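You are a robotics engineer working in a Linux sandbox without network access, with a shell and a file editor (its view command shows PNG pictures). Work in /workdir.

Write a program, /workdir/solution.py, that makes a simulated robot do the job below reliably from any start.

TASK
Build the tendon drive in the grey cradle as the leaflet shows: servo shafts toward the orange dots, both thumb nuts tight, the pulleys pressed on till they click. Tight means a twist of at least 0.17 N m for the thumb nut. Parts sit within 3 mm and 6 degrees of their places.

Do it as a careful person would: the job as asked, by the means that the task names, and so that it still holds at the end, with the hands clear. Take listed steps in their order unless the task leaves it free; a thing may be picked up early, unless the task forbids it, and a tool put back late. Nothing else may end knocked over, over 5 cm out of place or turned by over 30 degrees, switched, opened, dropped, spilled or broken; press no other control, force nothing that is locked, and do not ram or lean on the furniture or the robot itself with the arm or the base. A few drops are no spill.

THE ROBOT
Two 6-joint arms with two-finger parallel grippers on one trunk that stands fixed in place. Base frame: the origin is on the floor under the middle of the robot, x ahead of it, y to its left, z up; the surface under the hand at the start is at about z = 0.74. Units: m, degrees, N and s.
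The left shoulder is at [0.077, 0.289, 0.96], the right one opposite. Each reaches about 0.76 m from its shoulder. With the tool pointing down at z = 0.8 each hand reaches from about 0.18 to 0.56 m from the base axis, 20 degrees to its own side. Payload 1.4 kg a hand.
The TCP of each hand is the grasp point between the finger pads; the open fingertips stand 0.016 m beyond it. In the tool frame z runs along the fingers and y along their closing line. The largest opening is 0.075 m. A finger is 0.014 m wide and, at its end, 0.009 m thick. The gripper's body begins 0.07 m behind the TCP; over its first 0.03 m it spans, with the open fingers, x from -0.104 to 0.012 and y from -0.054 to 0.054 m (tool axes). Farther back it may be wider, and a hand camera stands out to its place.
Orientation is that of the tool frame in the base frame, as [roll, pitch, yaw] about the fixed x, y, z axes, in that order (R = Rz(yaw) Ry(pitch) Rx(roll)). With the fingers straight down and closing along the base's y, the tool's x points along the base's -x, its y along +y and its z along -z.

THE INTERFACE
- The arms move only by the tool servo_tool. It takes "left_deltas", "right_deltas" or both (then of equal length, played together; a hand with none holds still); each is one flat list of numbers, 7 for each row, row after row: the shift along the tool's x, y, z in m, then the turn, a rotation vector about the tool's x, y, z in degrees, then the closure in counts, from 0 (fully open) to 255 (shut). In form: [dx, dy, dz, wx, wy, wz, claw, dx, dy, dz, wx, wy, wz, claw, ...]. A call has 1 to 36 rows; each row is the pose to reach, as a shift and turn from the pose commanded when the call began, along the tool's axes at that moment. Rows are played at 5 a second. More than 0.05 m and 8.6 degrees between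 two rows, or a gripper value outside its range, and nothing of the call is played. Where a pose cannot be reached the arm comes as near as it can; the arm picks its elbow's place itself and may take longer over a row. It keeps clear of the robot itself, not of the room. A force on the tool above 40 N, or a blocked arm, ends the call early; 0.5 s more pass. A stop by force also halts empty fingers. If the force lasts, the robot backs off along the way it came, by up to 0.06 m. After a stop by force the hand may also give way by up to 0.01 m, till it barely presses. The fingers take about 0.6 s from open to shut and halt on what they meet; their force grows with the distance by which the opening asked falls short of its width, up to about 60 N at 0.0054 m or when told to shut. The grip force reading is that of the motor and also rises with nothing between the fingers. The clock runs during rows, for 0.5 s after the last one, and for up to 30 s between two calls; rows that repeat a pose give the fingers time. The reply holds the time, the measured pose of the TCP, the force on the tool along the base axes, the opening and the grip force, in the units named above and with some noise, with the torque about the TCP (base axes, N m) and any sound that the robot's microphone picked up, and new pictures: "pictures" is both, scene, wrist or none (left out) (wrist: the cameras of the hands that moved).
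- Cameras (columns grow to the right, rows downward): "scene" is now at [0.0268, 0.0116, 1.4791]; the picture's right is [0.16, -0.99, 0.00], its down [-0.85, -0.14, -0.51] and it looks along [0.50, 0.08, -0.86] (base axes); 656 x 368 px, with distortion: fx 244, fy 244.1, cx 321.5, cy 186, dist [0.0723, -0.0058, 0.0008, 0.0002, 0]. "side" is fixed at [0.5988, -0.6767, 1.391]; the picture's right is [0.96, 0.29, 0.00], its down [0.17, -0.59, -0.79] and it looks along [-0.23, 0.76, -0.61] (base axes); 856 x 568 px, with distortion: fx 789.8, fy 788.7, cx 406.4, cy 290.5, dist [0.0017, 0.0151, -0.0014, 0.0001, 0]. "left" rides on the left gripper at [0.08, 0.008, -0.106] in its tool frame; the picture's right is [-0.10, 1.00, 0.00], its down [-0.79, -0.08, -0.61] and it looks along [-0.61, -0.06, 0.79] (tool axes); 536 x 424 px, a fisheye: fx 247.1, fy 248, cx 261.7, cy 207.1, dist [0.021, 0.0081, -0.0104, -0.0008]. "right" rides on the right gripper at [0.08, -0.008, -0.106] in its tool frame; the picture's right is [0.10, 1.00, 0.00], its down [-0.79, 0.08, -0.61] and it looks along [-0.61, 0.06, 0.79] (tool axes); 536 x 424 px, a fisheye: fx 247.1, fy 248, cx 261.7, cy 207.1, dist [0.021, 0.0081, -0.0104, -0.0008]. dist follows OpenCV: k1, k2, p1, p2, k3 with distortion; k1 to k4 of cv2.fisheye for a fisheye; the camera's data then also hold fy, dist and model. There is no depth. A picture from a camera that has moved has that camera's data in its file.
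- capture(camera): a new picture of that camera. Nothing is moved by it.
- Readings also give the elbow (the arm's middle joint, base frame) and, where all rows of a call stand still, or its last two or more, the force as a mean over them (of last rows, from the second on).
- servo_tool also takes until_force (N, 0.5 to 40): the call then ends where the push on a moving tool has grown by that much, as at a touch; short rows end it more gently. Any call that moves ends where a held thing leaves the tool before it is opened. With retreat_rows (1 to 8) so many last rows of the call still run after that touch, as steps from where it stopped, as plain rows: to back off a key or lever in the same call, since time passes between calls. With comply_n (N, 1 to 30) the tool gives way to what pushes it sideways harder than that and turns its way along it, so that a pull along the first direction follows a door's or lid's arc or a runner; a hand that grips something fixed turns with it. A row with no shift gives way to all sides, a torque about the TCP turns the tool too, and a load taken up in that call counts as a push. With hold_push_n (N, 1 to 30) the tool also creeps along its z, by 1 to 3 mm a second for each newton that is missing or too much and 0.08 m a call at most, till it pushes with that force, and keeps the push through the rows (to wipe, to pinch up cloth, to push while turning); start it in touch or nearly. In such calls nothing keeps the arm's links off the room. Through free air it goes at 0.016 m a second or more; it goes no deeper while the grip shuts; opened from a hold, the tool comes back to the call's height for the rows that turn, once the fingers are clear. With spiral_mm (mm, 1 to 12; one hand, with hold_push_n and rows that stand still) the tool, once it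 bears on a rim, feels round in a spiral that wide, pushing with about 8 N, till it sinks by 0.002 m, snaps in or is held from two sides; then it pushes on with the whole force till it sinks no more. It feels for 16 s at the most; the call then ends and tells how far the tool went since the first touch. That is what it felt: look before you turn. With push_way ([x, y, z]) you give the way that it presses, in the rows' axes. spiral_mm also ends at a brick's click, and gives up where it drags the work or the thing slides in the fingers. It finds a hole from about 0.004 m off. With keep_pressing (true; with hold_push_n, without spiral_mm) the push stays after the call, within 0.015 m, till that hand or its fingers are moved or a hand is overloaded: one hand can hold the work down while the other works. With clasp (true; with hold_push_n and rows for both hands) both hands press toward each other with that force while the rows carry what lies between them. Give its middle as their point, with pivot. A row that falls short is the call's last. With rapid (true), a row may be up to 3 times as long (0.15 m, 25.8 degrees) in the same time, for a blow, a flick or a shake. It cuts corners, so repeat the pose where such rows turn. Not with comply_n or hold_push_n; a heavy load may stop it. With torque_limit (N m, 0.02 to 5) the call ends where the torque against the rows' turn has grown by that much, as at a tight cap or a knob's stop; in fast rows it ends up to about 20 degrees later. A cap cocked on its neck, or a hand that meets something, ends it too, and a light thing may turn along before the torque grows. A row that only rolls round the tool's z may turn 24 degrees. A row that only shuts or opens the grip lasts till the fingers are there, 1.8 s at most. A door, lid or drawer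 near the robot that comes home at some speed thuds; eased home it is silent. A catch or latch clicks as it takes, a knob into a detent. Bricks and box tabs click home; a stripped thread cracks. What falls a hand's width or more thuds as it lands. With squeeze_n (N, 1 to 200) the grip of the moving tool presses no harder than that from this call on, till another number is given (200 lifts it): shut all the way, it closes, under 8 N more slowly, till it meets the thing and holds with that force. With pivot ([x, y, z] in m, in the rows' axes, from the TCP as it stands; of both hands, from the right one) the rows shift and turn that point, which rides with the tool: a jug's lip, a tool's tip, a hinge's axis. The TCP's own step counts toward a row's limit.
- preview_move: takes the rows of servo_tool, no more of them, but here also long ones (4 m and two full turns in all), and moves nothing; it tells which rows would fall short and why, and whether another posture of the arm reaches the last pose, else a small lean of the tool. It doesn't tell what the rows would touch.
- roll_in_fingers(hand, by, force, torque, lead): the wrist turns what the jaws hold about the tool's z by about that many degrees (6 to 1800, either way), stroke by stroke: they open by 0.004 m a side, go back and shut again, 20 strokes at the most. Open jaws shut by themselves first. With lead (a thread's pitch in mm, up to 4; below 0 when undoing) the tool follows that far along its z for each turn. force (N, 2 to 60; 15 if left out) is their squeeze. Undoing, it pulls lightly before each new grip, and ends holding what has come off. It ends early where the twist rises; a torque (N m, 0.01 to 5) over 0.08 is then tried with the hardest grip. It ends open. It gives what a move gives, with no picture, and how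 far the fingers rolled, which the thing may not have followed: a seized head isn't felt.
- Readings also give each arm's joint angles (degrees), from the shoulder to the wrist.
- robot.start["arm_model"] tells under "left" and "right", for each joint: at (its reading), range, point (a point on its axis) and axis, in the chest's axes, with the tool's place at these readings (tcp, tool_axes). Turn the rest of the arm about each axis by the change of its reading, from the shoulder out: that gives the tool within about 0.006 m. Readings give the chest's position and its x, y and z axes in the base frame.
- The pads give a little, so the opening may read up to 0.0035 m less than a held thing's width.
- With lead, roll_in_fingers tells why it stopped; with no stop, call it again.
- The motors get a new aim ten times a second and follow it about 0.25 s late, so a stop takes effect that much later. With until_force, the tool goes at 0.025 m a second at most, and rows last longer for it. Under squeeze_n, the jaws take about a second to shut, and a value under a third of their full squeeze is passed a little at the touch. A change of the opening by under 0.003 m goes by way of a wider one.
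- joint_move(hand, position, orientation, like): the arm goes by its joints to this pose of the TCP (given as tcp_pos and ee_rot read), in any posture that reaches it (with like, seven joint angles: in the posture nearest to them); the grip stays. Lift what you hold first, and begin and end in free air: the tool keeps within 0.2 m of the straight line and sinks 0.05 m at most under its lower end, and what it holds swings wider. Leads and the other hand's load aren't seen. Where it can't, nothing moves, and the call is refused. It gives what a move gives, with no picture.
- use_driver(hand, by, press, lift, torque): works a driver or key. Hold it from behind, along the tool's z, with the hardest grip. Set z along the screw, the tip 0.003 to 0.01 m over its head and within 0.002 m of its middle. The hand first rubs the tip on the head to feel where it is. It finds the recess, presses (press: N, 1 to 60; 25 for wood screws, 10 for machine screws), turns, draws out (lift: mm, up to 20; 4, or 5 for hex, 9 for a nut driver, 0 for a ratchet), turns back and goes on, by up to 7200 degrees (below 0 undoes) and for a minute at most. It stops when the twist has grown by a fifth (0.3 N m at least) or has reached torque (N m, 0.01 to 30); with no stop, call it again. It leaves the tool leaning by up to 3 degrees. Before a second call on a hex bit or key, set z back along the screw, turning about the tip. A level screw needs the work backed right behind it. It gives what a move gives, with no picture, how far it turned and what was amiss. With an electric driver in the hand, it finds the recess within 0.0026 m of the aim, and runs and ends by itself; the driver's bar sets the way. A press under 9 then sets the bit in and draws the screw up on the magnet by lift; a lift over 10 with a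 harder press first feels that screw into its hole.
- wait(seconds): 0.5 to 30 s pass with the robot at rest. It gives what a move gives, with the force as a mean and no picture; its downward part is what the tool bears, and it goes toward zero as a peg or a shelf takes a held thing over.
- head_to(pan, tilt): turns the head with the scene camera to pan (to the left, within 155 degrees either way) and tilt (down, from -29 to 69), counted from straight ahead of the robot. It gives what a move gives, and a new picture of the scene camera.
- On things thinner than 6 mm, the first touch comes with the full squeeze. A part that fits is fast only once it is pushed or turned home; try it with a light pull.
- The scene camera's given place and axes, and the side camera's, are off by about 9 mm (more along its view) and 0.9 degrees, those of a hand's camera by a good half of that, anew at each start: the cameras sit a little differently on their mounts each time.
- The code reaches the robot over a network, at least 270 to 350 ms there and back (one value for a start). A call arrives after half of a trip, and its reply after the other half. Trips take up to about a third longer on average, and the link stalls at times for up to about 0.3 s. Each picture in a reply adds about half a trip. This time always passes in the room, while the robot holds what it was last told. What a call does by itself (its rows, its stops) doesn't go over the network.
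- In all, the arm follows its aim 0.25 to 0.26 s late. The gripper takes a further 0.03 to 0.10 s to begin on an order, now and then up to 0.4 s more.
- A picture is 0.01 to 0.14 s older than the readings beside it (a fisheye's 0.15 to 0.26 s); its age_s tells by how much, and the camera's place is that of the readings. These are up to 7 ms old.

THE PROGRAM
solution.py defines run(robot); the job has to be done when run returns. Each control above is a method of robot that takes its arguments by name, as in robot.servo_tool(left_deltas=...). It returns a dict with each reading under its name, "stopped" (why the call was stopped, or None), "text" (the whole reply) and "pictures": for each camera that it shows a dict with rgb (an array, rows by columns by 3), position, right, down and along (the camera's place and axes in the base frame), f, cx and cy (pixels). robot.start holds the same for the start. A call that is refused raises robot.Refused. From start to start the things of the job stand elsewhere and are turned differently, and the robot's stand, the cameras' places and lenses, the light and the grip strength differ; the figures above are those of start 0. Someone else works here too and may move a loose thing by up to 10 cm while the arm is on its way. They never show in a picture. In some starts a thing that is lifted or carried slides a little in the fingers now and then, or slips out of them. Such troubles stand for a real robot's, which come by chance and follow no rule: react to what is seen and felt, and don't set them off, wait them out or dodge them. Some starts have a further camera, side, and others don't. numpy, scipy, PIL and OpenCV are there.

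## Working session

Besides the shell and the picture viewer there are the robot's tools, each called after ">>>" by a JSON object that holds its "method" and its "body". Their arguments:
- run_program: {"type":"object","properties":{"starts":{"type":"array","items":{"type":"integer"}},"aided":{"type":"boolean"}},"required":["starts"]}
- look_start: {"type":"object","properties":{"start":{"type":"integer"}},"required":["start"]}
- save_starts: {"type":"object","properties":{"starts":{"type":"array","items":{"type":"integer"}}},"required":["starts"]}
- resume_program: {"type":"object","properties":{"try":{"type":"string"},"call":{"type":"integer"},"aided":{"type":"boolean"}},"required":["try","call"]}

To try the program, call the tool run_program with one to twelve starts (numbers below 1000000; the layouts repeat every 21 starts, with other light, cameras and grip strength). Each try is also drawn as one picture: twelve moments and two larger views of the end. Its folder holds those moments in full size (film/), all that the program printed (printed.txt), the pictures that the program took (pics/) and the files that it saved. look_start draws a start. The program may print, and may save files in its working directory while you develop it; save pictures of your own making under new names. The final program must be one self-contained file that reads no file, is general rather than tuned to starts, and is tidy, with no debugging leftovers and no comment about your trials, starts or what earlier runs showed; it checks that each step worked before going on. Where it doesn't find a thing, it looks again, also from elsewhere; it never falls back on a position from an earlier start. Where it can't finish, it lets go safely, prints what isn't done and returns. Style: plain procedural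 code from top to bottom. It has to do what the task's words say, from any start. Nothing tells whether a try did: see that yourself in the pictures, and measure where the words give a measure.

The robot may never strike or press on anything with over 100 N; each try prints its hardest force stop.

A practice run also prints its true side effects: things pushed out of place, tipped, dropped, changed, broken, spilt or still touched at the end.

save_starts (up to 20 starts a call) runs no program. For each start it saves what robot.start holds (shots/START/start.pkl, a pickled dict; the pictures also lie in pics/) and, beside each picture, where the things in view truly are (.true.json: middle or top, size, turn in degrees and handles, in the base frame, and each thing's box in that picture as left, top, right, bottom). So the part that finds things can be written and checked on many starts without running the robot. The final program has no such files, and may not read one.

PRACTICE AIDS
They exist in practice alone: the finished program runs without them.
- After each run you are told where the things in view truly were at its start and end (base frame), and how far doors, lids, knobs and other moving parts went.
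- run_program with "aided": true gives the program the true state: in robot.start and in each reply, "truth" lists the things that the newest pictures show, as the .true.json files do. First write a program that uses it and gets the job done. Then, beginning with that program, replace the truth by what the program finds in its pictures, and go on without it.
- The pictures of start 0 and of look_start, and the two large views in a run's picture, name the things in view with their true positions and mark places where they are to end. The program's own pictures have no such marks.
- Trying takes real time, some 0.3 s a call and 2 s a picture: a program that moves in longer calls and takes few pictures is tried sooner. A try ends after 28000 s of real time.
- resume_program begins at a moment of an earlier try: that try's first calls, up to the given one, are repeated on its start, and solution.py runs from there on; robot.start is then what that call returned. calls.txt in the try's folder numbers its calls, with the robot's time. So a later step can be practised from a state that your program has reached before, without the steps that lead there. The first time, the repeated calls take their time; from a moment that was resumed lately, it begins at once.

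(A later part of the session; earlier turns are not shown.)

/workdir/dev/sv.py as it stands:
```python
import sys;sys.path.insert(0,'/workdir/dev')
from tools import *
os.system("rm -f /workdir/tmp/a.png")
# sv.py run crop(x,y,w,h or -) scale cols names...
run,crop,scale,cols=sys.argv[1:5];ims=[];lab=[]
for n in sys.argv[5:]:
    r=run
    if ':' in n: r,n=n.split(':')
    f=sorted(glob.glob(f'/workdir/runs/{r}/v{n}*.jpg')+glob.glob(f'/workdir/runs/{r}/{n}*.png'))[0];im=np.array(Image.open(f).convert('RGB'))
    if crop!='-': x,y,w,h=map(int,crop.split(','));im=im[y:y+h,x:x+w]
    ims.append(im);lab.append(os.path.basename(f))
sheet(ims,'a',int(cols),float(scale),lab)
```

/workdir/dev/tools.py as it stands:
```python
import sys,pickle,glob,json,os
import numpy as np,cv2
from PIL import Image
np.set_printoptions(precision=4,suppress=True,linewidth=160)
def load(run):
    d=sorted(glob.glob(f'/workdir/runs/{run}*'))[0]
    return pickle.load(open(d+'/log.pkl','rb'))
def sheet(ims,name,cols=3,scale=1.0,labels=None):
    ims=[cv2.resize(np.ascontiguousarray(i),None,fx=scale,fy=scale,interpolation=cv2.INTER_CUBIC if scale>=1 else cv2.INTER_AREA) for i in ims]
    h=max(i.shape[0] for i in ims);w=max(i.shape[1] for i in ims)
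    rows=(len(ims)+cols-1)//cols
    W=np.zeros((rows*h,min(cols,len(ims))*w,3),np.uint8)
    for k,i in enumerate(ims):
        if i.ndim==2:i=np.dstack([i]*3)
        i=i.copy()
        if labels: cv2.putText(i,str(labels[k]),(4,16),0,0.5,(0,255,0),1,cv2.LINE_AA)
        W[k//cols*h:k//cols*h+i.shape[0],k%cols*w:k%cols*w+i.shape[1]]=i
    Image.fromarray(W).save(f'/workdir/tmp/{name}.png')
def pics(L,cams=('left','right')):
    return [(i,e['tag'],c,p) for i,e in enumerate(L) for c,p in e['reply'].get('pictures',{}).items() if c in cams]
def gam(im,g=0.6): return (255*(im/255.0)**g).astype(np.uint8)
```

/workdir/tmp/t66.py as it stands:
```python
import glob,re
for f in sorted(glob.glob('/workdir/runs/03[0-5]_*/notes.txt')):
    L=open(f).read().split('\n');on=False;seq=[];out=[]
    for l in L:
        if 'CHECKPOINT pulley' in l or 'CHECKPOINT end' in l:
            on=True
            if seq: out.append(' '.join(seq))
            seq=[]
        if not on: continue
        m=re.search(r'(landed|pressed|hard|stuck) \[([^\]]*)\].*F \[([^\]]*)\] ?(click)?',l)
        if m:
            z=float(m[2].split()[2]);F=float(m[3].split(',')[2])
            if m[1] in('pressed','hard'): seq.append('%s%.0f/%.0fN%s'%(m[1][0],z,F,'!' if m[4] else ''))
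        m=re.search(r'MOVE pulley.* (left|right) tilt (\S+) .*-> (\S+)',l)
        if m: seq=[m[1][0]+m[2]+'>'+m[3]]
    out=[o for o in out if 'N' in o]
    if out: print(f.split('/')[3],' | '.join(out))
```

>>> {"method": "run_program", "body": {"starts": [168,169,170,171,172,176,177,179,182,184,186,188], "aided": false}}

```text
start 168: the program ran to its end; ended at 1330 s after 637 calls; force stops 0; side effects: none; picture: runs/036_start168/film.png
truly, at the start (base frame, m): servo middle [0.375, 0.267, 0.765], turned 27.0 degrees; servo middle [0.517, -0.002, 0.765], turned -150.0 degrees; servo middle [0.344, -0.042, 0.765], turned -167.0 degrees; clamp plate middle [0.61, 0.054, 0.756], turned -95.0 degrees; thumb nut middle [0.416, -0.233, 0.746], turned -107.0 degrees; thumb nut middle [0.383, -0.167, 0.746], turned -78.0 degrees; tendon pulley middle [0.487, -0.118, 0.747], turned 179.0 degrees; tendon pulley middle [0.591, -0.109, 0.747], turned -72.0 degrees; tendon pulley middle [0.664, -0.086, 0.747], turned -58.0 degrees; plate rest middle [0.61, 0.054, 0.747], turned -95.0 degrees; folded orange t-shirt middle [0.466, -0.537, 0.792], turned -90.0 degrees; folded orange t-shirt middle [0.466, -0.542, 0.771], turned -89.0 degrees; folded orange t-shirt middle [0.466, -0.537, 0.75], turned -91.0 degrees
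truly, at the end (base frame, m): servo middle [0.436, -0.038, 0.771], turned -90.0 degrees; servo middle [0.436, 0.038, 0.771], turned -90.0 degrees; servo middle [0.436, 0.0, 0.771], turned 90.0 degrees; clamp plate middle [0.436, 0.0, 0.785], turned -90.0 degrees; thumb nut middle [0.436, 0.085, 0.794], turned 32.0 degrees; thumb nut middle [0.436, -0.085, 0.794], turned -37.0 degrees; tendon pulley middle [0.426, 0.0, 0.796], turned 168.0 degrees; tendon pulley middle [0.446, 0.038, 0.796], turned -33.0 degrees; tendon pulley middle [0.446, -0.038, 0.796], turned 172.0 degrees
the plate is not where it was
The tendon drive is built.
calls 637 sim 1329.9 real 1657 cpu 208

start 169: the program ran to its end; ended at 1544 s after 771 calls; force stops 0; side effects: none; picture: runs/036_start169/film.png
truly, at the start (base frame, m): servo middle [0.388, -0.049, 0.765], turned 69.0 degrees; servo middle [0.606, 0.22, 0.765], turned -130.0 degrees; servo middle [0.484, 0.239, 0.765], turned 38.0 degrees; clamp plate middle [0.634, 0.069, 0.756], turned -77.0 degrees; thumb nut middle [0.495, -0.105, 0.746], turned 57.0 degrees; thumb nut middle [0.432, -0.129, 0.746], turned -167.0 degrees; tendon pulley middle [0.652, -0.141, 0.747], turned 173.0 degrees; tendon pulley middle [0.633, -0.197, 0.747], turned -63.0 degrees; tendon pulley middle [0.5, -0.195, 0.747], turned 61.0 degrees; folded orange t-shirt middle [0.516, -0.487, 0.792], turned -90.0 degrees; folded orange t-shirt middle [0.516, -0.492, 0.771], turned -89.0 degrees; plate rest middle [0.634, 0.069, 0.747], turned -77.0 degrees; folded orange t-shirt middle [0.516, -0.487, 0.75], turned -91.0 degrees
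truly, at the end (base frame, m): servo middle [0.486, 0.012, 0.771], turned -90.0 degrees; servo middle [0.486, 0.088, 0.771], turned -90.0 degrees; servo middle [0.486, 0.05, 0.771], turned 90.0 degrees; clamp plate middle [0.486, 0.05, 0.785], turned -91.0 degrees; thumb nut middle [0.486, 0.135, 0.794], turned 159.0 degrees; thumb nut middle [0.486, -0.035, 0.794], turned 170.0 degrees; tendon pulley middle [0.496, 0.088, 0.796], turned -76.0 degrees; tendon pulley middle [0.476, 0.05, 0.796], turned -2.0 degrees; tendon pulley middle [0.496, 0.012, 0.796], turned 114.0 degrees
the nut does not go in
The tendon drive is built.
calls 771 sim 1544.0 real 1895 cpu 223

start 170: the program ran to its end; ended at 1573 s after 734 calls; force stops 0; side effects: none; picture: runs/036_start170/film.png
truly, at the start (base frame, m): servo middle [0.511, 0.019, 0.765], turned 23.0 degrees; servo middle [0.324, 0.02, 0.765], turned 157.0 degrees; servo middle [0.404, 0.173, 0.765], turned -60.0 degrees; clamp plate middle [0.581, 0.0, 0.756], turned -90.0 degrees; thumb nut middle [0.583, -0.151, 0.746], turned -154.0 degrees; thumb nut middle [0.644, 0.072, 0.746], turned -24.0 degrees; tendon pulley middle [0.371, -0.158, 0.747], turned -128.0 degrees; tendon pulley middle [0.585, -0.268, 0.747], turned 123.0 degrees; tendon pulley middle [0.52, 0.157, 0.747], turned -56.0 degrees; plate rest middle [0.581, 0.0, 0.747], turned -90.0 degrees
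truly, at the end (base frame, m): servo middle [0.436, -0.038, 0.771], turned -90.0 degrees; servo middle [0.436, 0.0, 0.771], turned 90.0 degrees; servo middle [0.436, 0.038, 0.771], turned -90.0 degrees; clamp plate middle [0.436, 0.0, 0.785], turned -90.0 degrees; thumb nut middle [0.436, -0.085, 0.794], turned 173.0 degrees; thumb nut middle [0.436, 0.085, 0.794], turned 161.0 degrees; tendon pulley middle [0.446, -0.038, 0.796], turned 34.0 degrees; tendon pulley middle [0.426, 0.0, 0.797], turned -175.0 degrees; tendon pulley middle [0.446, 0.038, 0.796], turned 101.0 degrees
the right arm did not get there: stopped in row 5 (right hand): the held thing left the tool; the commanded pose is now the measured one
the pulley is not where it was
The tendon drive is built.
calls 734 sim 1573.0 real 1994 cpu 240

start 171: the program ran to its end; ended at 1605 s after 750 calls; force stops 0; side effects: none; picture: runs/036_start171/film.png
truly, at the start (base frame, m): servo middle [0.388, -0.043, 0.765], turned 63.0 degrees; servo middle [0.469, 0.207, 0.765], turned 120.0 degrees; servo middle [0.393, 0.048, 0.765], turned 85.0 degrees; clamp plate middle [0.584, -0.053, 0.756], turned -103.0 degrees; thumb nut middle [0.676, -0.105, 0.746], turned -77.0 degrees; thumb nut middle [0.695, -0.004, 0.746], turned -34.0 degrees; tendon pulley middle [0.468, -0.169, 0.747], turned 13.0 degrees; tendon pulley middle [0.702, -0.167, 0.747], turned 69.0 degrees; tendon pulley middle [0.569, 0.125, 0.747], turned 1.0 degrees; plate rest middle [0.584, -0.053, 0.747], turned -103.0 degrees
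truly, at the end (base frame, m): servo middle [0.486, 0.038, 0.771], turned -90.0 degrees; servo middle [0.486, -0.038, 0.771], turned -90.0 degrees; servo middle [0.486, 0.0, 0.771], turned 90.0 degrees; clamp plate middle [0.486, 0.001, 0.785], turned -90.0 degrees; thumb nut middle [0.486, 0.085, 0.794], turned -42.0 degrees; thumb nut middle [0.486, -0.085, 0.794], turned -15.0 degrees; tendon pulley middle [0.476, 0.0, 0.796], turned -135.0 degrees; tendon pulley middle [0.496, -0.038, 0.796], turned -20.0 degrees; tendon pulley middle [0.496, 0.038, 0.796], turned -67.0 degrees
The tendon drive is built.
calls 750 sim 1604.4 real 1854 cpu 286

start 172: the program ran to its end; ended at 1467 s after 688 calls; force stops 0; side effects: none; picture: runs/036_start172/film.png
truly, at the start (base frame, m): servo middle [0.383, 0.057, 0.765], turned -29.0 degrees; servo middle [0.491, -0.126, 0.765], turned 156.0 degrees; servo middle [0.523, 0.291, 0.765], turned 151.0 degrees; clamp plate middle [0.671, 0.08, 0.756], turned -114.0 degrees; thumb nut middle [0.544, 0.186, 0.746], turned 51.0 degrees; thumb nut middle [0.699, -0.175, 0.746], turned -175.0 degrees; tendon pulley middle [0.592, -0.12, 0.747], turned -151.0 degrees; tendon pulley middle [0.715, -0.059, 0.747], turned 42.0 degrees; tendon pulley middle [0.424, -0.108, 0.747], turned 148.0 degrees; folded orange t-shirt middle [0.516, -0.487, 0.792], turned -90.0 degrees; folded orange t-shirt middle [0.516, -0.492, 0.771], turned -89.0 degrees; folded orange t-shirt middle [0.516, -0.487, 0.75], turned -91.0 degrees; plate rest middle [0.671, 0.08, 0.747], turned -114.0 degrees
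truly, at the end (base frame, m): servo middle [0.486, 0.05, 0.771], turned 90.0 degrees; servo middle [0.486, 0.012, 0.771], turned -90.0 degrees; servo middle [0.486, 0.088, 0.771], turned -90.0 degrees; clamp plate middle [0.486, 0.051, 0.785], turned -90.0 degrees; thumb nut middle [0.486, 0.135, 0.794], turned -77.0 degrees; thumb nut middle [0.486, -0.035, 0.794], turned -145.0 degrees; tendon pulley middle [0.476, 0.05, 0.796], turned -81.0 degrees; tendon pulley middle [0.496, 0.088, 0.796], turned -105.0 degrees; tendon pulley middle [0.496, 0.012, 0.796], turned 170.0 degrees
The tendon drive is built.
calls 688 sim 1467.0 real 1794 cpu 225

start 176: the program ran to its end; ended at 1395 s after 663 calls; force stops 0; side effects: none; picture: runs/036_start176/film.png
truly, at the start (base frame, m): servo middle [0.574, 0.263, 0.765], turned -94.0 degrees; servo middle [0.627, 0.146, 0.765], turned -106.0 degrees; servo middle [0.537, 0.207, 0.765], turned 162.0 degrees; clamp plate middle [0.667, -0.085, 0.756], turned -85.0 degrees; thumb nut middle [0.45, 0.006, 0.746], turned -133.0 degrees; thumb nut middle [0.741, 0.105, 0.746], turned 60.0 degrees; tendon pulley middle [0.462, -0.185, 0.747], turned 66.0 degrees; tendon pulley middle [0.444, -0.068, 0.747], turned -160.0 degrees; tendon pulley middle [0.424, 0.083, 0.747], turned 24.0 degrees; folded orange t-shirt middle [0.566, -0.537, 0.792], turned -90.0 degrees; folded orange t-shirt middle [0.567, -0.542, 0.771], turned -89.0 degrees; folded orange t-shirt middle [0.566, -0.536, 0.75], turned -91.0 degrees
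truly, at the end (base frame, m): servo middle [0.536, 0.038, 0.771], turned -90.0 degrees; servo middle [0.536, -0.038, 0.771], turned -90.0 degrees; servo middle [0.536, 0.0, 0.771], turned 90.0 degrees; clamp plate middle [0.536, 0.0, 0.785], turned -91.0 degrees; thumb nut middle [0.536, 0.085, 0.794], turned 175.0 degrees; thumb nut middle [0.536, -0.085, 0.794], turned 96.0 degrees; tendon pulley middle [0.546, -0.038, 0.796], turned 76.0 degrees; tendon pulley middle [0.546, 0.038, 0.796], turned -180.0 degrees; tendon pulley middle [0.526, 0.0, 0.796], turned -65.0 degrees
The tendon drive is built.
calls 663 sim 1394.7 real 1759 cpu 193

start 177: the program ran to its end; ended at 1477 s after 709 calls; force stops 0; side effects: none; picture: runs/036_start177/film.png
truly, at the start (base frame, m): servo middle [0.686, 0.289, 0.765], turned 113.0 degrees; servo middle [0.435, 0.229, 0.765], turned -120.0 degrees; servo middle [0.443, 0.343, 0.765], turned -39.0 degrees; clamp plate middle [0.619, 0.15, 0.756], turned -93.0 degrees; thumb nut middle [0.442, -0.204, 0.746], turned -34.0 degrees; thumb nut middle [0.505, -0.099, 0.746], turned 146.0 degrees; tendon pulley middle [0.44, -0.149, 0.747], turned -59.0 degrees; tendon pulley middle [0.407, 0.098, 0.747], turned -95.0 degrees; tendon pulley middle [0.718, 0.069, 0.747], turned -173.0 degrees; folded orange t-shirt middle [0.516, -0.487, 0.792], turned -90.0 degrees; folded orange t-shirt middle [0.516, -0.492, 0.771], turned -89.0 degrees; folded orange t-shirt middle [0.516, -0.487, 0.75], turned -91.0 degrees; plate rest middle [0.619, 0.15, 0.747], turned -93.0 degrees
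truly, at the end (base frame, m): servo middle [0.486, 0.05, 0.771], turned 90.0 degrees; servo middle [0.486, 0.088, 0.771], turned -90.0 degrees; servo middle [0.486, 0.012, 0.771], turned -90.0 degrees; clamp plate middle [0.486, 0.05, 0.785], turned -91.0 degrees; thumb nut middle [0.486, -0.035, 0.794], turned -108.0 degrees; thumb nut middle [0.486, 0.135, 0.794], turned -120.0 degrees; tendon pulley middle [0.496, 0.012, 0.796], turned 2.0 degrees; tendon pulley middle [0.496, 0.088, 0.796], turned -125.0 degrees; tendon pulley middle [0.476, 0.05, 0.796], turned -96.0 degrees
The tendon drive is built.
calls 709 sim 1476.9 real 1732 cpu 177

start 179: the program ran to its end; ended at 1247 s after 644 calls; force stops 0; side effects: none; picture: runs/036_start179/film.png
truly, at the start (base frame, m): servo middle [0.763, 0.372, 0.765], turned -54.0 degrees; servo middle [0.458, 0.41, 0.765], turned 86.0 degrees; servo middle [0.665, 0.336, 0.765], turned -126.0 degrees; clamp plate middle [0.625, 0.127, 0.756], turned -83.0 degrees; thumb nut middle [0.406, 0.247, 0.746], turned -172.0 degrees; thumb nut middle [0.553, 0.113, 0.746], turned 86.0 degrees; tendon pulley middle [0.379, 0.115, 0.747], turned 112.0 degrees; tendon pulley middle [0.521, 0.302, 0.747], turned 124.0 degrees; tendon pulley middle [0.488, -0.048, 0.747], turned -75.0 degrees; plate rest middle [0.625, 0.127, 0.747], turned -83.0 degrees
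truly, at the end (base frame, m): servo middle [0.486, 0.112, 0.771], turned -90.0 degrees; servo middle [0.486, 0.15, 0.771], turned 90.0 degrees; servo middle [0.486, 0.188, 0.771], turned -90.0 degrees; clamp plate middle [0.486, 0.151, 0.785], turned -90.0 degrees; thumb nut middle [0.486, 0.065, 0.794], turned 116.0 degrees; thumb nut middle [0.486, 0.235, 0.794], turned 147.0 degrees; tendon pulley middle [0.476, 0.15, 0.796], turned -77.0 degrees; tendon pulley middle [0.496, 0.188, 0.796], turned 114.0 degrees; tendon pulley middle [0.496, 0.112, 0.796], turned -125.0 degrees; folded orange t-shirt middle [0.516, -0.387, 0.792], turned -90.0 degrees
the part is out of this grasp's reach
The tendon drive is built.
calls 644 sim 1246.5 real 1540 cpu 151

start 182: the program ran to its end; ended at 1293 s after 637 calls; force stops 0; side effects: none; picture: runs/036_start182/film.png
truly, at the start (base frame, m): servo middle [0.469, 0.186, 0.765], turned 13.0 degrees; servo middle [0.429, -0.13, 0.765], turned 132.0 degrees; servo middle [0.399, 0.243, 0.765], turned 77.0 degrees; clamp plate middle [0.615, -0.006, 0.756], turned -84.0 degrees; thumb nut middle [0.401, 0.029, 0.746], turned -107.0 degrees; thumb nut middle [0.62, -0.199, 0.746], turned 174.0 degrees; tendon pulley middle [0.492, -0.156, 0.747], turned -119.0 degrees; tendon pulley middle [0.552, -0.176, 0.747], turned 173.0 degrees; tendon pulley middle [0.44, -0.269, 0.747], turned 27.0 degrees; folded orange t-shirt middle [0.516, -0.537, 0.792], turned -90.0 degrees; folded orange t-shirt middle [0.517, -0.542, 0.771], turned -89.0 degrees; folded orange t-shirt middle [0.516, -0.536, 0.75], turned -91.0 degrees
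truly, at the end (base frame, m): servo middle [0.486, 0.038, 0.771], turned -90.0 degrees; servo middle [0.486, 0.0, 0.771], turned 90.0 degrees; servo middle [0.486, -0.038, 0.771], turned -90.0 degrees; clamp plate middle [0.486, 0.0, 0.785], turned -91.0 degrees; thumb nut middle [0.486, -0.085, 0.794], turned 96.0 degrees; thumb nut middle [0.486, 0.085, 0.794], turned -139.0 degrees; tendon pulley middle [0.496, 0.038, 0.796], turned -113.0 degrees; tendon pulley middle [0.476, 0.0, 0.796], turned 30.0 degrees; tendon pulley middle [0.496, -0.038, 0.796], turned 83.0 degrees
The tendon drive is built.
calls 637 sim 1293.0 real 1510 cpu 147

start 184: the program ran to its end; ended at 1349 s after 620 calls; force stops 0; side effects: none; picture: runs/036_start184/film.png
truly, at the start (base frame, m): servo middle [0.487, 0.162, 0.765], turned 69.0 degrees; servo middle [0.662, 0.173, 0.765], turned -173.0 degrees; servo middle [0.555, 0.225, 0.765], turned -12.0 degrees; clamp plate middle [0.62, -0.091, 0.756], turned -90.0 degrees; thumb nut middle [0.697, -0.008, 0.746], turned 20.0 degrees; thumb nut middle [0.405, -0.101, 0.746], turned 53.0 degrees; tendon pulley middle [0.516, -0.313, 0.747], turned -51.0 degrees; tendon pulley middle [0.395, -0.198, 0.747], turned 40.0 degrees; tendon pulley middle [0.387, 0.002, 0.747], turned 172.0 degrees; plate rest middle [0.62, -0.091, 0.747], turned -90.0 degrees
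truly, at the end (base frame, m): servo middle [0.486, 0.0, 0.771], turned 90.0 degrees; servo middle [0.486, -0.038, 0.771], turned -90.0 degrees; servo middle [0.486, 0.038, 0.771], turned -90.0 degrees; clamp plate middle [0.486, 0.001, 0.785], turned -90.0 degrees; thumb nut middle [0.486, 0.085, 0.794], turned 165.0 degrees; thumb nut middle [0.486, -0.085, 0.794], turned 22.0 degrees; tendon pulley middle [0.496, 0.038, 0.796], turned 34.0 degrees; tendon pulley middle [0.496, -0.038, 0.796], turned -110.0 degrees; tendon pulley middle [0.476, 0.0, 0.796], turned -166.0 degrees
the right arm did not get there: stopped in row 5 (right hand): the held thing left the tool; the commanded pose is now the measured one
the pulley is not where it was
The tendon drive is built.
calls 620 sim 1348.8 real 1681 cpu 224

start 186: the program ran to its end; ended at 1210 s after 591 calls; force stops 0; side effects: none; picture: runs/036_start186/film.png
truly, at the start (base frame, m): servo middle [0.325, 0.252, 0.765], turned -5.0 degrees; servo middle [0.4, 0.349, 0.765], turned -145.0 degrees; servo middle [0.583, 0.294, 0.765], turned 161.0 degrees; clamp plate middle [0.51, 0.067, 0.756], turned -88.0 degrees; thumb nut middle [0.405, -0.07, 0.746], turned -76.0 degrees; thumb nut middle [0.281, 0.13, 0.746], turned -138.0 degrees; tendon pulley middle [0.358, -0.153, 0.747], turned -65.0 degrees; tendon pulley middle [0.661, -0.049, 0.747], turned 136.0 degrees; tendon pulley middle [0.578, -0.045, 0.747], turned -81.0 degrees; folded orange t-shirt middle [0.416, -0.437, 0.792], turned -90.0 degrees; folded orange t-shirt middle [0.416, -0.442, 0.771], turned -89.0 degrees; folded orange t-shirt middle [0.416, -0.437, 0.75], turned -91.0 degrees; plate rest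 middle [0.51, 0.067, 0.747], turned -88.0 degrees
truly, at the end (base frame, m): servo middle [0.386, 0.1, 0.771], turned 90.0 degrees; servo middle [0.386, 0.138, 0.771], turned -91.0 degrees; servo middle [0.386, 0.062, 0.771], turned -90.0 degrees; clamp plate middle [0.386, 0.101, 0.785], turned -90.0 degrees; thumb nut middle [0.386, 0.185, 0.794], turned 144.0 degrees; thumb nut middle [0.386, 0.015, 0.794], turned -168.0 degrees; tendon pulley middle [0.376, 0.1, 0.796], turned 144.0 degrees; tendon pulley middle [0.396, 0.062, 0.796], turned 94.0 degrees; tendon pulley middle [0.396, 0.138, 0.796], turned -41.0 degrees; folded orange t-shirt middle [0.416, -0.437, 0.792], turned -90.0 degrees; folded orange t-shirt middle [0.416, -0.442, 0.771], turned -89.0 degrees; folded orange t-shirt middle [0.416, -0.437, 0.75], turned -91.0 degrees
The tendon drive is built.
calls 591 sim 1210.2 real 1452 cpu 162

start 188: the program ran to its end; ended at 1336 s after 657 calls; force stops 0; side effects: none; picture: runs/036_start188/film.png
truly, at the start (base frame, m): servo middle [0.595, 0.304, 0.765], turned -9.0 degrees; servo middle [0.443, 0.345, 0.765], turned 63.0 degrees; servo middle [0.478, 0.275, 0.765], turned 41.0 degrees; clamp plate middle [0.59, 0.105, 0.756], turned -77.0 degrees; thumb nut middle [0.61, -0.126, 0.746], turned -169.0 degrees; thumb nut middle [0.556, -0.155, 0.746], turned -131.0 degrees; tendon pulley middle [0.342, 0.046, 0.747], turned 35.0 degrees; tendon pulley middle [0.388, -0.051, 0.747], turned 15.0 degrees; tendon pulley middle [0.332, 0.187, 0.747], turned -92.0 degrees; folded orange t-shirt middle [0.466, -0.437, 0.792], turned -90.0 degrees; folded orange t-shirt middle [0.467, -0.442, 0.771], turned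 -89.0 degrees; folded orange t-shirt middle [0.466, -0.436, 0.75], turned -91.0 degrees; plate rest middle [0.59, 0.105, 0.747], turned -77.0 degrees
truly, at the end (base frame, m): servo middle [0.436, 0.063, 0.771], turned -90.0 degrees; servo middle [0.436, 0.1, 0.771], turned 90.0 degrees; servo middle [0.436, 0.138, 0.771], turned -90.0 degrees; clamp plate middle [0.437, 0.101, 0.785], turned -90.0 degrees; thumb nut middle [0.436, 0.185, 0.794], turned 67.0 degrees; thumb nut middle [0.436, 0.015, 0.794], turned -29.0 degrees; tendon pulley middle [0.446, 0.063, 0.796], turned 76.0 degrees; tendon pulley middle [0.445, 0.138, 0.797], turned 46.0 degrees; tendon pulley middle [0.426, 0.1, 0.796], turned -121.0 degrees; folded orange t-shirt middle [0.466, -0.437, 0.792], turned -90.0 degrees; folded orange t-shirt middle [0.467, -0.442, 0.771], turned -89.0 degrees
The tendon drive is built.
calls 657 sim 1335.5 real 1664 cpu 160
```

```bash
cd /workdir; grep -c regripped runs/036*/notes.txt; grep -h regripped runs/036*/notes.txt; sed -i 's#03\[0-5\]_#036_#' tmp/t66.py; python3 tmp/t66.py; for s in 168 179; do echo == $s; grep -B8 -A8 SETBACK runs/036_start$s/notes.txt | cut -c1-170; done; echo == 169;  grep -B75 -A8 SETBACK runs/036_start169/notes.txt | grep -v "settled\|work " | cut -c1-140
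```

```text
runs/036_start168/notes.txt:0
runs/036_start169/notes.txt:0
runs/036_start170/notes.txt:2
runs/036_start171/notes.txt:0
runs/036_start172/notes.txt:0
runs/036_start176/notes.txt:0
runs/036_start177/notes.txt:0
runs/036_start179/notes.txt:0
runs/036_start182/notes.txt:0
runs/036_start184/notes.txt:0
runs/036_start186/notes.txt:0
runs/036_start188/notes.txt:2
691 1479s     regripped [-0.  -1.4 -2.3] [-0.2, -0.8, 16.3] False
697 1491s     regripped [-0.1 -1.1 -3. ] [1.0, 0.9, 19.4] True
612 1244s     regripped [-1.2 -0.8 -1. ] [-0.6, 0.4, 16.7] False
620 1258s     regripped [-1.6 -1.8 -1.9] [1.3, 0.1, 19.7] True
036_start168 r-0>1 p-5/15N! | r30>2 p-4/16N! | r45>None | r-0>0 p-3/16N!
036_start169 r20>0 p-3/16N! | r30>1 p-4/16N! | r35>None | l-0>2 p-3/16N!
036_start170 r-0>0 p-3/16N! | r-0>1 p-1/16N p8/20N p-1/17N p7/20N p4/18N p-3/16N | l-0>2 p-5/16N!
036_start171 r-0>1 p-3/17N! | l20>2 p5/18N p-3/16N! | r50>None | r-0>0 p-2/16N!
036_start172 r20>0 p-4/18N! | r25>1 p3/18N p4/19N p1/17N p-4/16N! | r55>None | l-0>2 p-4/16N!
036_start176 l30>2 p3/18N p-4/16N! | r25>0 p4/18N p-4/17N! | l30>1 p-3/17N!
036_start177 l10>2 p-3/16N! | r20>0 p3/18N p-3/15N! | l55>None | l-0>1 p3/18N p-4/16N!
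036_start179 l-0>1 p-3/16N! | l-0>2 p-2/16N! | l25>0 p-2/17N!
036_start182 r-0>0 p-5/14N! | r-0>1 p-6/15N! | r25>2 p-6/15N!
036_start184 r-0>0 p-3/17N! | r-0>1 p-5/15N! | r20>2 p3/18N p-4/16N!
036_start186 r-0>1 p-2/18N! | r30>2 p2/18N p-4/16N! | r50>None | l-0>0 p2/18N!
036_start188 l-0>1 p4/18N p-4/15N! | l-0>2 p-1/15N p2/18N p3/18N p6/19N p-2/16N | l-0>0 p-3/14N!
== 168
160 396s   set down [-1.1  1.6  8.8]
164 401s CHECKPOINT plate
167 409s survey [('re', 615.0, 54.0, 0), ('pl', 544.0, -344.0, 0), ('pu', 489.0, -121.0, 0.75), ('pu', 596.0, -113.0, 0.69), ('pu', 671.0, -90.0, 0.62), ('nu', 416.0, -23
167 409s MOVE plate [ 544. -344.] -120 right tilt 10/-20/r0/s0 width 46.8 -> 0 [439.  -2.] -1 cost 6.3
169 418s     lies [0.97] False
169 418s   inspect 0.97 [-1.7 -1.7  0. ] 0 (0, 0, 0)
169 418s MOVE plate [ 542. -346.] -120 right tilt 10/-20/r0/s0 width 46.8 -> 0 [439.  -2.] -1 cost 6.3
171 423s   sight 0.09 [-4.9  9.  -0. ] 
171 423s SETBACK the plate is not where it was
176 433s CHECKPOINT plate
177 434s survey [('re', 615.0, 54.0, 0), ('pl', 508.0, -296.0, 0.91), ('pu', 489.0, -121.0, 0.75), ('pu', 596.0, -113.0, 0.69), ('nu', 416.0, -235.0, 0.95), ('nu', 383.0,
177 434s MOVE plate [ 508. -296.] -119 right tilt 10/-20/r-0/s0 width 46.8 -> 0 [439.  -2.] -1 cost 5.3
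179 444s     lies [0.41, 0.97, 0.97] False
179 444s   inspect 0.97 [  6.5  -5.6 -14.5] 0 (0, 0, 0)
179 444s MOVE plate [ 515. -301.] -120 right tilt 10/-20/r0/s0 width 46.8 -> 0 [439.  -2.] -1 cost 6.3
181 449s   sight 0.89 [-0.6  1.  -0. ] 
185 455s     settled 4 [-0.7  1.   1. ] 0.45
== 179
118 261s MOVE servo [765. 370.] 33 left tilt 55 width 19.6 -> None [480. 328.] 30 cost 21.0
121 274s     lies [0.73] False
121 274s   inspect 0.73 [ 9.8 12.9 -0. ] 4 (0, 0, 0)
121 274s MOVE servo [775. 383.] 37 left tilt -0 width 19.6 -> 0 [490. 113.] 0 cost inf
121 274s MOVE servo [760. 381.] 37 left tilt 55 width 19.6 -> None [480. 328.] 30 cost 20.9
123 283s   sight 0.61 [20.7  3.4  0. ] 
124 285s     settled 1 [-0.7  0.3 -1.1] 0.26
126 288s   sight 0.51 0.55 [ 0.2 -0.5  0.3] [-0.6 -0.6  0.4] 
126 288s SETBACK the part is out of this grasp's reach
132 301s CHECKPOINT servo
133 302s survey [('pl', 630.0, 128.0, 0.98), ('re', 630.0, 128.0, 0), ('se', 765.0, 370.0, 0.94), ('pu', 494.0, -47.0, 0.85), ('pu', 386.0, 118.0, 0.69), ('pu', 528.0, 30
133 302s MOVE servo [765. 370.] 34 left tilt 55 width 19.6 -> None [416. 360.] 60 cost 23.1
136 315s     lies [0.8] False
136 315s   inspect 0.8 [ 8.  12.5 -0. ] 3 (0, 0, 0)
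136 315s MOVE servo [773. 382.] 37 left tilt -0 width 19.6 -> 0 [490. 113.] 0 cost inf
136 315s MOVE servo [758. 381.] 37 left tilt 55 width 19.6 -> None [416. 360.] 60 cost 20.4
138 322s   sight 0.6 [21.1  2.5  0. ] 
== 169
385 812s     load [0.66, 0.65, 0.17, 0.09] [-0.  -0.2  0.5] [-0.1  0.   0. ] gap 23.2 
387 816s     load [0.7, 0.56, 0.2, 0.11] [-0.  -0.1  0.2] [-0.1  0.   0. ] gap 23.2 
391 822s     lined [ 0.7  0.8 16. ] [-0.   0.   0.1] F [11.8, -7.3, 0.0] 
393 825s     landed [-0.9  0.6 12.1] [ 0.1  0.  -0. ] F [2.4, -0.6, 3.6] 
394 826s     load [0.72] [ 0.5 -0.1  0. ] [-0. -0.  0.] gap 23.2 
394 826s     stuck [-0.7  2.4 12.1] [-0.  -0.1  0.1] F [1.8, -0.9, 3.4] 
399 833s     lined [ 1.4 -0.2 15.5] [-0.2  0.2  0.1] F [1.4, -1.2, -0.4] 
401 837s     landed [ 0.3 -0.8 12. ] [-0.   0.   0.1] F [1.9, -0.7, 4.2] 
402 838s     load [0.74] [ 0.7 -0.   0. ] [-0.  0.  0.] gap 23.2 
402 838s     stuck [ 0.4 -0.3 11.7] [ 0.1  0.1 -0. ] F [2.4, -1.1, 3.3] 
408 846s     lined [ 0.8 -0.8 16.2] [-0.2  0.1  0.1] F [-0.3, 0.3, 0.7] 
410 850s     landed [-0.4 -0.7 11.9] [0.  0.1 0. ] F [2.3, -1.0, 3.0] 
411 851s     load [0.8] [ 0.4 -0.   0. ] [-0.1  0.   0. ] gap 23.2 
411 851s     stuck [-0.1  0.1 11.5] [-0.1  0.1  0.1] F [1.3, -0.9, 3.7] 
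415 857s     lined [ 0.3  0.8 16.3] [-0.4  0.3 -0.1] F [0.9, -0.4, -0.5] 
417 860s     landed [ 2.4  1.1 11.4] [-0.5  0.   0.2] F [-1.8, 0.5, 2.8] 
418 861s     load [0.75] [-0.4  0.  -0. ] [-0.  0. -0.] gap 23.2 
418 861s     stuck [ 2.4  0.2 11.3] [-0.5  0.1  0.1] F [-1.9, 1.9, 3.0] 
421 866s     lined [-2.1 -1.5 15.4] [-0.   0.  -0.1] F [1.4, 0.3, -2.2] 
423 870s     landed [-0.7 -0.8 11.2] [0.1 0.1 0.1] F [-5.3, 3.2, 2.7] 
424 871s     load [0.69] [-1.4  0.1 -0. ] [-0. -0. -0.] gap 23.2 
424 871s     stuck [-0.6 -2.  11.9] [-0.1  0.1  0.1] F [-2.5, 1.5, 3.0] 
426 875s     lined [-1.4  0.8 15. ] [-0.1  0.2  0.2] F [-5.1, 1.9, -0.3] 
428 878s     landed [-1.6  0.1 11.5] [ 0.2  0.1 -0.1] F [-4.1, 1.9, 2.0] 
429 879s     load [0.66] [-0.3  0.1 -0. ] [-0.  0. -0.] gap 23.2 
429 879s     stuck [-2.1 -0.3 11.8] [ 0.1  0.1 -0.3] F [-0.2, 0.0, 3.9] 
434 886s     lined [ 1.4  0.2 15.5] [0.1 0.1 0. ] F [2.4, -1.0, -0.5] 
436 890s     landed [ 0.2 -1.2 11.7] [ 0.4  0.1 -0.3] F [-7.8, 5.8, 3.3] 
437 890s     load [0.69] [ 0.3 -0.   0. ] [0.  0.1 0. ] gap 23.2 
437 890s     stuck [ 1.2  0.1 12. ] [ 0.3  0.1 -0.1] F [-0.3, 0.1, 2.8] 
442 898s     lined [ 1.2  5.7 15.6] [0.1 0.1 0.3] F [1.5, -1.2, -0.4] 
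444 901s     landed [ 0.6  4.7 11.9] [ 0.1 -0.   0.2] F [-2.1, 1.5, 2.2] 
445 902s     load [0.62] [-0.1  0.  -0. ] [ 0. -0.  0.] gap 23.2 
445 902s     stuck [ 0.8  5.2 11.4] [ 0.2 -0.1  0.2] F [-1.0, 0.5, 3.0] 
450 910s     lined [ 0.3 -4.2 15.5] [0.1 0.1 0.2] F [-4.6, 1.8, -1.0] 
452 913s     landed [-0.1 -5.1 11.7] [-0.   0.2  0. ] F [0.7, -0.4, 3.0] 
453 914s     load [0.61] [0.2 0.  0. ] [-0.  0.  0.] gap 23.2 
453 914s     stuck [-0.3 -5.  11.2] [-0.1  0.2 -0. ] F [1.5, -1.1, 4.4] 
458 921s     lined [ 0.6 -1.5 16.7] [-0.1  0.4  0. ] F [-2.3, 1.8, 0.3] 
460 924s     landed [ 0.8 -0.3 11.1] [-0.1  0.2  0.1] F [-2.8, 1.0, 2.3] 
461 925s     load [0.59] [-0.6  0.1 -0. ] [-0.  0. -0.] gap 23.2 
461 925s     stuck [ 0.8 -1.5 11.6] [-0.1  0.3  0. ] F [-1.3, 1.5, 3.5] 
466 932s     lined [-0.5  4.  14.9] [ 0.2 -0.   0.2] F [0.9, -1.4, 0.0] 
468 936s     landed [-0.5  3.9 11.4] [ 0.3 -0.1  0. ] F [0.3, -0.9, 3.0] 
469 937s     load [0.6] [-1.5  0.  -0. ] [ 0.  0. -0.] gap 23.2 
469 937s     stuck [-1.3  2.6 11.9] [ 0.4 -0.   0. ] F [1.8, -0.1, 3.9] 
474 944s     lined [ 0.5 -0.8 15.2] [-0.1  0.   0.1] F [7.4, -4.2, -0.2] 
476 948s     landed [ 0.3 -1.8 12. ] [0. 0. 0.] F [-0.6, -0.3, 2.9] 
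477 949s     load [0.6] [ 1.1 -0.   0. ] [0. 0. 0.] gap 23.2 
477 949s     stuck [ 1.2 -0.6 12. ] [0.1 0.  0.1] F [-0.9, 0.9, 3.4] 
478 951s SETBACK the nut does not go in
482 960s     load [0.92] [ 1.6 -0.1  0. ] [0.  0.2 0. ] gap 23.2 
485 966s   set down [ 3.2 -1.   5.1]
492 979s CHECKPOINT nut
493 980s survey [('re', 641.0, 63.0, 0), ('pu', 640.0, -202.0, 0.76), ('pu', 654.0, -146.0, 0.75), ('pu', 507.0, -198.0, 0.71), ('nu', 500.0
493 980s MOVE nut [ 500. -112.] -49 left tilt 30 width 24.4 -> 1 [492. 130.] 80 cost 11.2
496 990s     lies [0.79] -0.02
496 990s   inspect 0.79 [ 3.5 -4.2  0. ] 0 (0, 0, 0)
496 990s MOVE nut [ 503. -117.] -49 right tilt -0 width 24.4 -> None [384.  40.] -40 cost 9.3
```

```bash
cd /workdir; grep -B58 -A8 -m1 regripped runs/036_start170/notes.txt | grep -v "settled\|work " | cut -c1-140; echo; grep -B52 -A8 -m1 regripped runs/036_start188/notes.txt | grep -v "settled\|work " | cut -c1-140;  grep -A22 SETBACK runs/036_start179/notes.txt | cut -c1-170 | tail -15
```

```text
605 1315s SETBACK the pulley is not where it was
610 1325s CHECKPOINT pulley
611 1326s survey [('re', 573.0, 9.0, 0), ('pu', 419.0, 155.0, 0.77), ('pu', 583.0, -256.0, 0.76)]
611 1326s MOVE pulley [ 583. -256.] 0 right tilt 0 width 28.1 -> 1 [417.   8.] -49 cost 2.7
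613 1334s     lies [0.94] -0.46
613 1334s   inspect 0.94 [-0.9 -0.  -0. ] 0 (0, 0, 0)
613 1334s MOVE pulley [ 582. -256.] 0 right tilt -0 width 28.1 -> 1 [417.   8.] -49 cost 2.6
615 1340s   sight 0.98 [ 0.  -0.8  0. ] 
620 1349s     table -1.2 [1.6, -0.4, 4.0]
622 1351s   sight 0.72 0.62 [-0.   1.3 -0. ] [-0.   1.1 -0.1] 
626 1357s   gripped 26.0 28.1 56.1 [-1.2 -0.3 -0.3]
627 1359s CHECKPOINT held
629 1364s     load [0.64, 0.58, 0.62, 0.13] [ 0.2 -0.   0.9] [ 0. -0.  0.] gap 26.0 
631 1367s     load [0.41, 0.41, 0.43, 0.16] [0.2 0.1 0.8] [ 0. -0. -0.] gap 26.0 
632 1370s     lined [ 0.5  0.2 10.5] [ 0.1 -0.1 -0.1] F [-0.5, -0.2, 1.0] 
634 1373s     landed [-0.3 -0.6  1.7] [-0.2 -0.1  0.1] F [-1.3, -2.1, 1.4] 
635 1376s     pressed [ 0.6 -2.4 -1.4] [-0.  -1.1 -0. ] F [1.9, 1.3, 16.1] 
637 1380s     load [0.33, 0.38] [-2.4 -0.1 -0. ] [ 0.  -0.1  0. ] gap 26.0 
637 1380s     stuck [-1.9  2.3  6.3] [ 0.2 -0.7  0.2] F [1.2, 1.3, 1.3] 
642 1388s     lined [ 1.9 -0.4 11.4] [ 0.3 -0.   0. ] F [0.1, 0.9, 1.8] 
644 1391s     landed [ 1.5 -0.3 11. ] [0.5 0.2 0.1] F [-1.0, -0.8, 4.6] 
645 1394s     pressed [-0.  -0.3  7.7] [0.4 0.8 0.1] F [0.3, -0.7, 20.3] 
647 1398s     load [0.46, 0.06] [2.7 0.1 0. ] [-0. -0. -0.] gap 26.0 
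647 1398s     stuck [ 3.  -2.5  6.6] [ 0.5  0.8 -0.2] F [-4.0, -2.2, 3.2] 
652 1406s     lined [-0.1  2.  11.3] [ 0.2 -0.   0.1] F [-2.8, -2.7, -0.4] 
654 1409s     landed [-0.9 -0.3  1.6] [-0.1 -0.3 -0.1] F [-4.1, -2.3, 0.9] 
655 1412s     pressed [ 0.3 -2.  -1.3] [-0.3 -1.1 -0.1] F [-0.3, 0.2, 17.1] 
657 1416s     load [0.35, 0.4] [-2.2 -0.  -0. ] [ 0.  -0.1  0. ] gap 26.0 
657 1416s     stuck [-1.6  1.9  5.3] [-0.3 -0.7  0.1] F [2.9, 1.3, 1.4] 
662 1423s     lined [ 2.6 -2.7 11.9] [0. 0. 0.] F [-2.4, -1.7, 0.7] 
664 1427s     landed [ 3.4 -1.7 10.3] [ 0.5  0.1 -0.2] F [0.8, 0.9, 5.2] 
665 1431s     pressed [ 2.5 -2.2  7.2] [0.4 0.2 0.1] F [0.5, -0.1, 20.1] 
667 1434s     load [0.42, 0.2] [2.3 0.1 0. ] [-0. -0. -0.] gap 26.0 
667 1434s     stuck [ 4.3 -2.4  6.4] [ 0.2  0.7 -0.4] F [-1.9, -2.1, 3.2] 
670 1440s     lined [-2.3  2.3  9.4] [ 0.  -0.   0.2] F [5.9, 2.1, -0.9] 
672 1443s     landed [-2.5  1.6  6.5] [ 0.1 -0.1  0.1] F [-0.4, -0.7, 3.3] 
673 1446s     pressed [-2.6  0.7  3.6] [ 0.  -0.1  0.1] F [0.2, 0.1, 18.0] 
675 1450s     load [0.4, 0.32] [0.5 0.  0. ] [ 0. -0.  0.] gap 26.0 
675 1450s     stuck [-1.7  1.   5.7] [0.2 0.1 0.2] F [-0.6, -0.7, 1.7] 
681 1459s     lined [0.6 1.2 9.2] [ 0.   0.1 -0.2] F [-1.7, -1.1, 0.0] 
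683 1462s     landed [ 0.4 -0.6  0.4] [-0.4 -0.3 -0.1] F [-2.0, -0.8, 2.3] 
684 1466s     pressed [ 0.1 -1.6 -2.7] [-0.6 -1.1  0. ] F [4.4, 3.9, 16.0] 
691 1479s     regripped [-0.  -1.4 -2.3] [-0.2, -0.8, 16.3] False
697 1491s     regripped [-0.1 -1.1 -3. ] [1.0, 0.9, 19.4] True
701 1498s   check [0.95, 0.92, 0.79] [0.4 0.1 0.1] [ 0.   1.4 -0. ] 
701 1498s CHECKPOINT pulley
704 1506s survey [('re', 573.0, 9.0, 0), ('pu', 419.0, 161.0, 0.74)]
704 1506s MOVE pulley [419. 161.] 0 left tilt 0 width 28.1 -> 2 [436.  46.] -119 cost 2.4
706 1513s     lies [0.92] -0.35

543 1109s   check [0.78, 0.73, 0.51] [ 0.2  0.3 -0.2] [-0.5  0.7 -0. ] 
543 1109s CHECKPOINT pulley
547 1121s survey [('re', 584.0, 113.0, 0), ('pu', 382.0, -42.0, 0.8), ('pu', 336.0, 53.0, 0.79)]
547 1121s MOVE pulley [382. -42.] 0 left tilt -0 width 28.1 -> 2 [437. 147.] -99 cost 1.7
549 1130s     lies [0.91] -0.58
549 1130s   inspect 0.91 [ 0.7 -4.2 -0. ] 0 (0, 0, 0)
549 1130s MOVE pulley [383. -46.] 0 left tilt -0 width 28.1 -> 2 [437. 147.] -99 cost 1.7
551 1134s   sight 0.94 [-0.5  0.7 -0. ] 
556 1143s     table 3.5 [-0.4, -0.5, 5.9]
558 1146s   sight 0.68 0.8 [ 0.3  0.5 -0. ] [ 0.1  0.2 -0.1] 
561 1150s   gripped 26.4 28.1 52.2 [ 0.  -0.3 -0.6]
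562 1152s CHECKPOINT held
564 1156s     load [0.41, 0.39, 0.47, 0.5] [ 0.8 -0.1 -2. ] [-0.  -0.1 -0. ] gap 26.4 
566 1160s     load [0.34, 0.3, 0.34, 0.3] [-0.1 -0.  -0.4] [-0. -0.  0.] gap 26.4 
570 1166s     lined [-0.5  0.2  9.2] [-0.  -0.   0.1] F [1.6, -0.7, -1.5] 
572 1169s     landed [-1.6 -0.3  2. ] [-0.3 -0.4  0. ] F [-3.6, 1.7, 1.6] 
573 1172s     pressed [-2.  -2.2 -1.2] [-0.4 -1.1 -0.1] F [-3.0, 0.7, 15.4] 
575 1176s     load [0.14, 0.2] [ 1.4 -0.2 -6. ] [-0.  -0.1 -0. ] gap 26.4 
575 1176s     stuck [0.  0.8 5.9] [-0.3 -0.5  0.1] F [-0.6, 0.3, 0.7] 
578 1181s     lined [ 0.4 -0.3 10.4] [ 0.1  0.3 -0.1] F [2.3, -0.6, -0.3] 
580 1184s     landed [0.3 0.6 5.8] [0.2 0.2 0.1] F [-0.8, 0.8, 3.7] 
581 1188s     pressed [-1.  -1.   2.1] [-0.5 -0.5 -0.1] F [-1.3, 0.7, 17.5] 
583 1191s     load [0.14, 0.2] [ 1.1 -0.2 -6. ] [-0. -0. -0.] gap 26.4 
583 1191s     stuck [0.  0.6 6.4] [-0.3 -0.2  0.1] F [1.3, 0.2, 2.2] 
586 1196s     lined [ 0.3 -0.2 10.9] [ 0.2 -0.  -0. ] F [2.6, -0.4, -0.5] 
588 1199s     landed [-0.2  0.3  6.4] [-0.1  0.3  0.2] F [-1.5, 2.0, 3.5] 
589 1202s     pressed [-1.2 -1.   2.8] [-0.6 -0.8  0. ] F [0.3, 0.4, 18.2] 
591 1206s     load [0.14, 0.21] [ 1.5 -0.1 -6. ] [-0. -0. -0.] gap 26.4 
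591 1206s     stuck [-0.   0.5  5.6] [-0.1 -0.2  0.2] F [1.5, 0.3, 2.4] 
594 1211s     lined [-0.8 -2.6 10.3] [-0.  -0.  -0.3] F [1.5, -0.3, 3.9] 
596 1214s     landed [-0.7 -2.3 10. ] [ 0.  -0.  -0.1] F [-0.8, 0.7, 4.9] 
597 1217s     pressed [-1.6 -2.4  6.5] [-0.2 -0.1  0.3] F [-3.2, 1.3, 19.3] 
599 1221s     load [0.29, 0.16] [ 0.4 -0.1  0. ] [-0. -0. -0.] gap 26.4 
599 1221s     stuck [-1.  -2.6  6.3] [ 0.3  0.4 -0.1] F [0.5, -0.9, 5.2] 
601 1224s     lined [ 0.7  2.5 10.4] [-0.   0.   0.1] F [2.5, -1.1, 0.1] 
603 1228s     landed [-0.1  1.1  2.7] [-0.1 -0.2 -0.3] F [0.8, -0.9, 1.7] 
604 1231s     pressed [-1.5 -1.1 -1.9] [-0.5 -1.1 -0.3] F [1.4, -0.1, 16.2] 
612 1244s     regripped [-1.2 -0.8 -1. ] [-0.6, 0.4, 16.7] False
620 1258s     regripped [-1.6 -1.8 -1.9] [1.3, 0.1, 19.7] True
624 1265s   check [0.69, 0.65, 0.52] [-0.5 -0.1  0.1] [-0.4  0.6  0. ] 
624 1265s CHECKPOINT pulley
628 1276s survey [('re', 584.0, 113.0, 0), ('pu', 336.0, 53.0, 0.79)]
628 1276s MOVE pulley [336.  53.] 0 left tilt 5 width 28.1 -> 0 [439.  71.] -69 cost 2.2
630 1283s     lies [0.88] -0.65
138 322s   sight 0.6 [21.1  2.5  0. ] 
139 324s     settled 1 [-1.  -0.1 -1.1] 0.33
141 327s   sight 0.52 0.61 [-0.1  0.4  1.3] [-5.8 -1.9  1.1] 
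145 332s     settled 4 [-1.8  0.1 -0.9] 0.55
146 334s   gripped 18.9 19.6 27.7 [-4.3 -1.9  2.9]
147 336s CHECKPOINT held
149 342s     load [0.58, 0.62, 0.34, 0.27, 0.25, 0.26] [-0.1 -0.1  3.6] [ 0.  -0.9 -0.1] gap 18.9 
152 348s   set down [ 1.5 -0.2 -0.4]
156 353s CHECKPOINT servo
159 360s survey [('pl', 630.0, 128.0, 0.98), ('re', 630.0, 128.0, 0), ('se', 416.0, 360.0, 0), ('pu', 494.0, -47.0, 0.84), ('pu', 386.0, 118.0, 0.7), ('pu', 526.0, 301.0,
159 360s MOVE servo [416. 360.] 60 left tilt 5 width 19.6 -> 0 [490. 113.] 0 cost 6.1
161 369s     lies [0.87] False
161 369s   inspect 0.87 [-2.5 -4.4  0. ] 0 (0, 0, 0)
161 369s MOVE servo [414. 356.] 60 left tilt 5 width 19.6 -> 0 [490. 113.] 0 cost 6.1
163 374s   sight 0.86 [-0.2 -0.3 -0. ] 
```

```bash
cd /workdir; python3 dev/sv.py 036_start169 170,120,200,160 1 3 387 394 411 429 445 453; grep -B12 -m1 "385 812s" runs/036_start169/notes.txt | cut -c1-150
```

```text
365 771s survey [('re', 641.0, 63.0, 0), ('pu', 640.0, -201.0, 0.77), ('pu', 655.0, -146.0, 0.76), ('pu', 507.0, -198.0, 0.71), ('nu', 500.0, -108.0, 
365 771s MOVE nut [ 500. -108.] 0 left tilt 30 width 24.4 -> 1 [492. 130.] 80 cost 11.5
368 781s     lies [0.8] -0.02
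368 781s   inspect 0.8 [ 0.8 -7.5 -0. ] 0 (0, 0, 0)
368 781s MOVE nut [ 500. -116.] 0 left tilt 30 width 24.4 -> 1 [492. 130.] 80 cost 12.7
370 786s   sight 0.76 [ 1.8 -1.1 -0. ] 
374 791s     settled 4 [ 0.6 -0.6  1.1] 0.08
376 796s     table 4.1 [0.6, 0.1, 5.8]
378 798s   sight 0.52 0.59 [ 0.3  0.3 -0. ] [ 0.2  0.1 -0. ] 
380 801s     settled 2 [ 0.6 -0.2  0.3] 0.33
381 802s   gripped 23.3 24.4 23.8 [ 2.2 -3.   4.4]
382 804s CHECKPOINT held
385 812s     work 0.9 [-0.1 -3.   0. ] [-0.3 -0.5  0.2]
```

View /workdir/tmp/a.png

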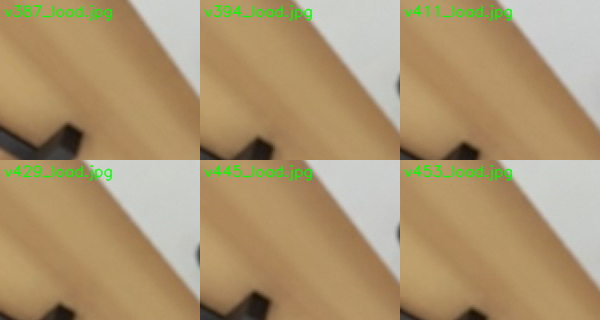

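```bash
cd /workdir; python3 dev/sv.py 036_start169 380,330,320,260 1.3 3 387 394 411 429 445 453
```

```text
(no output)
```

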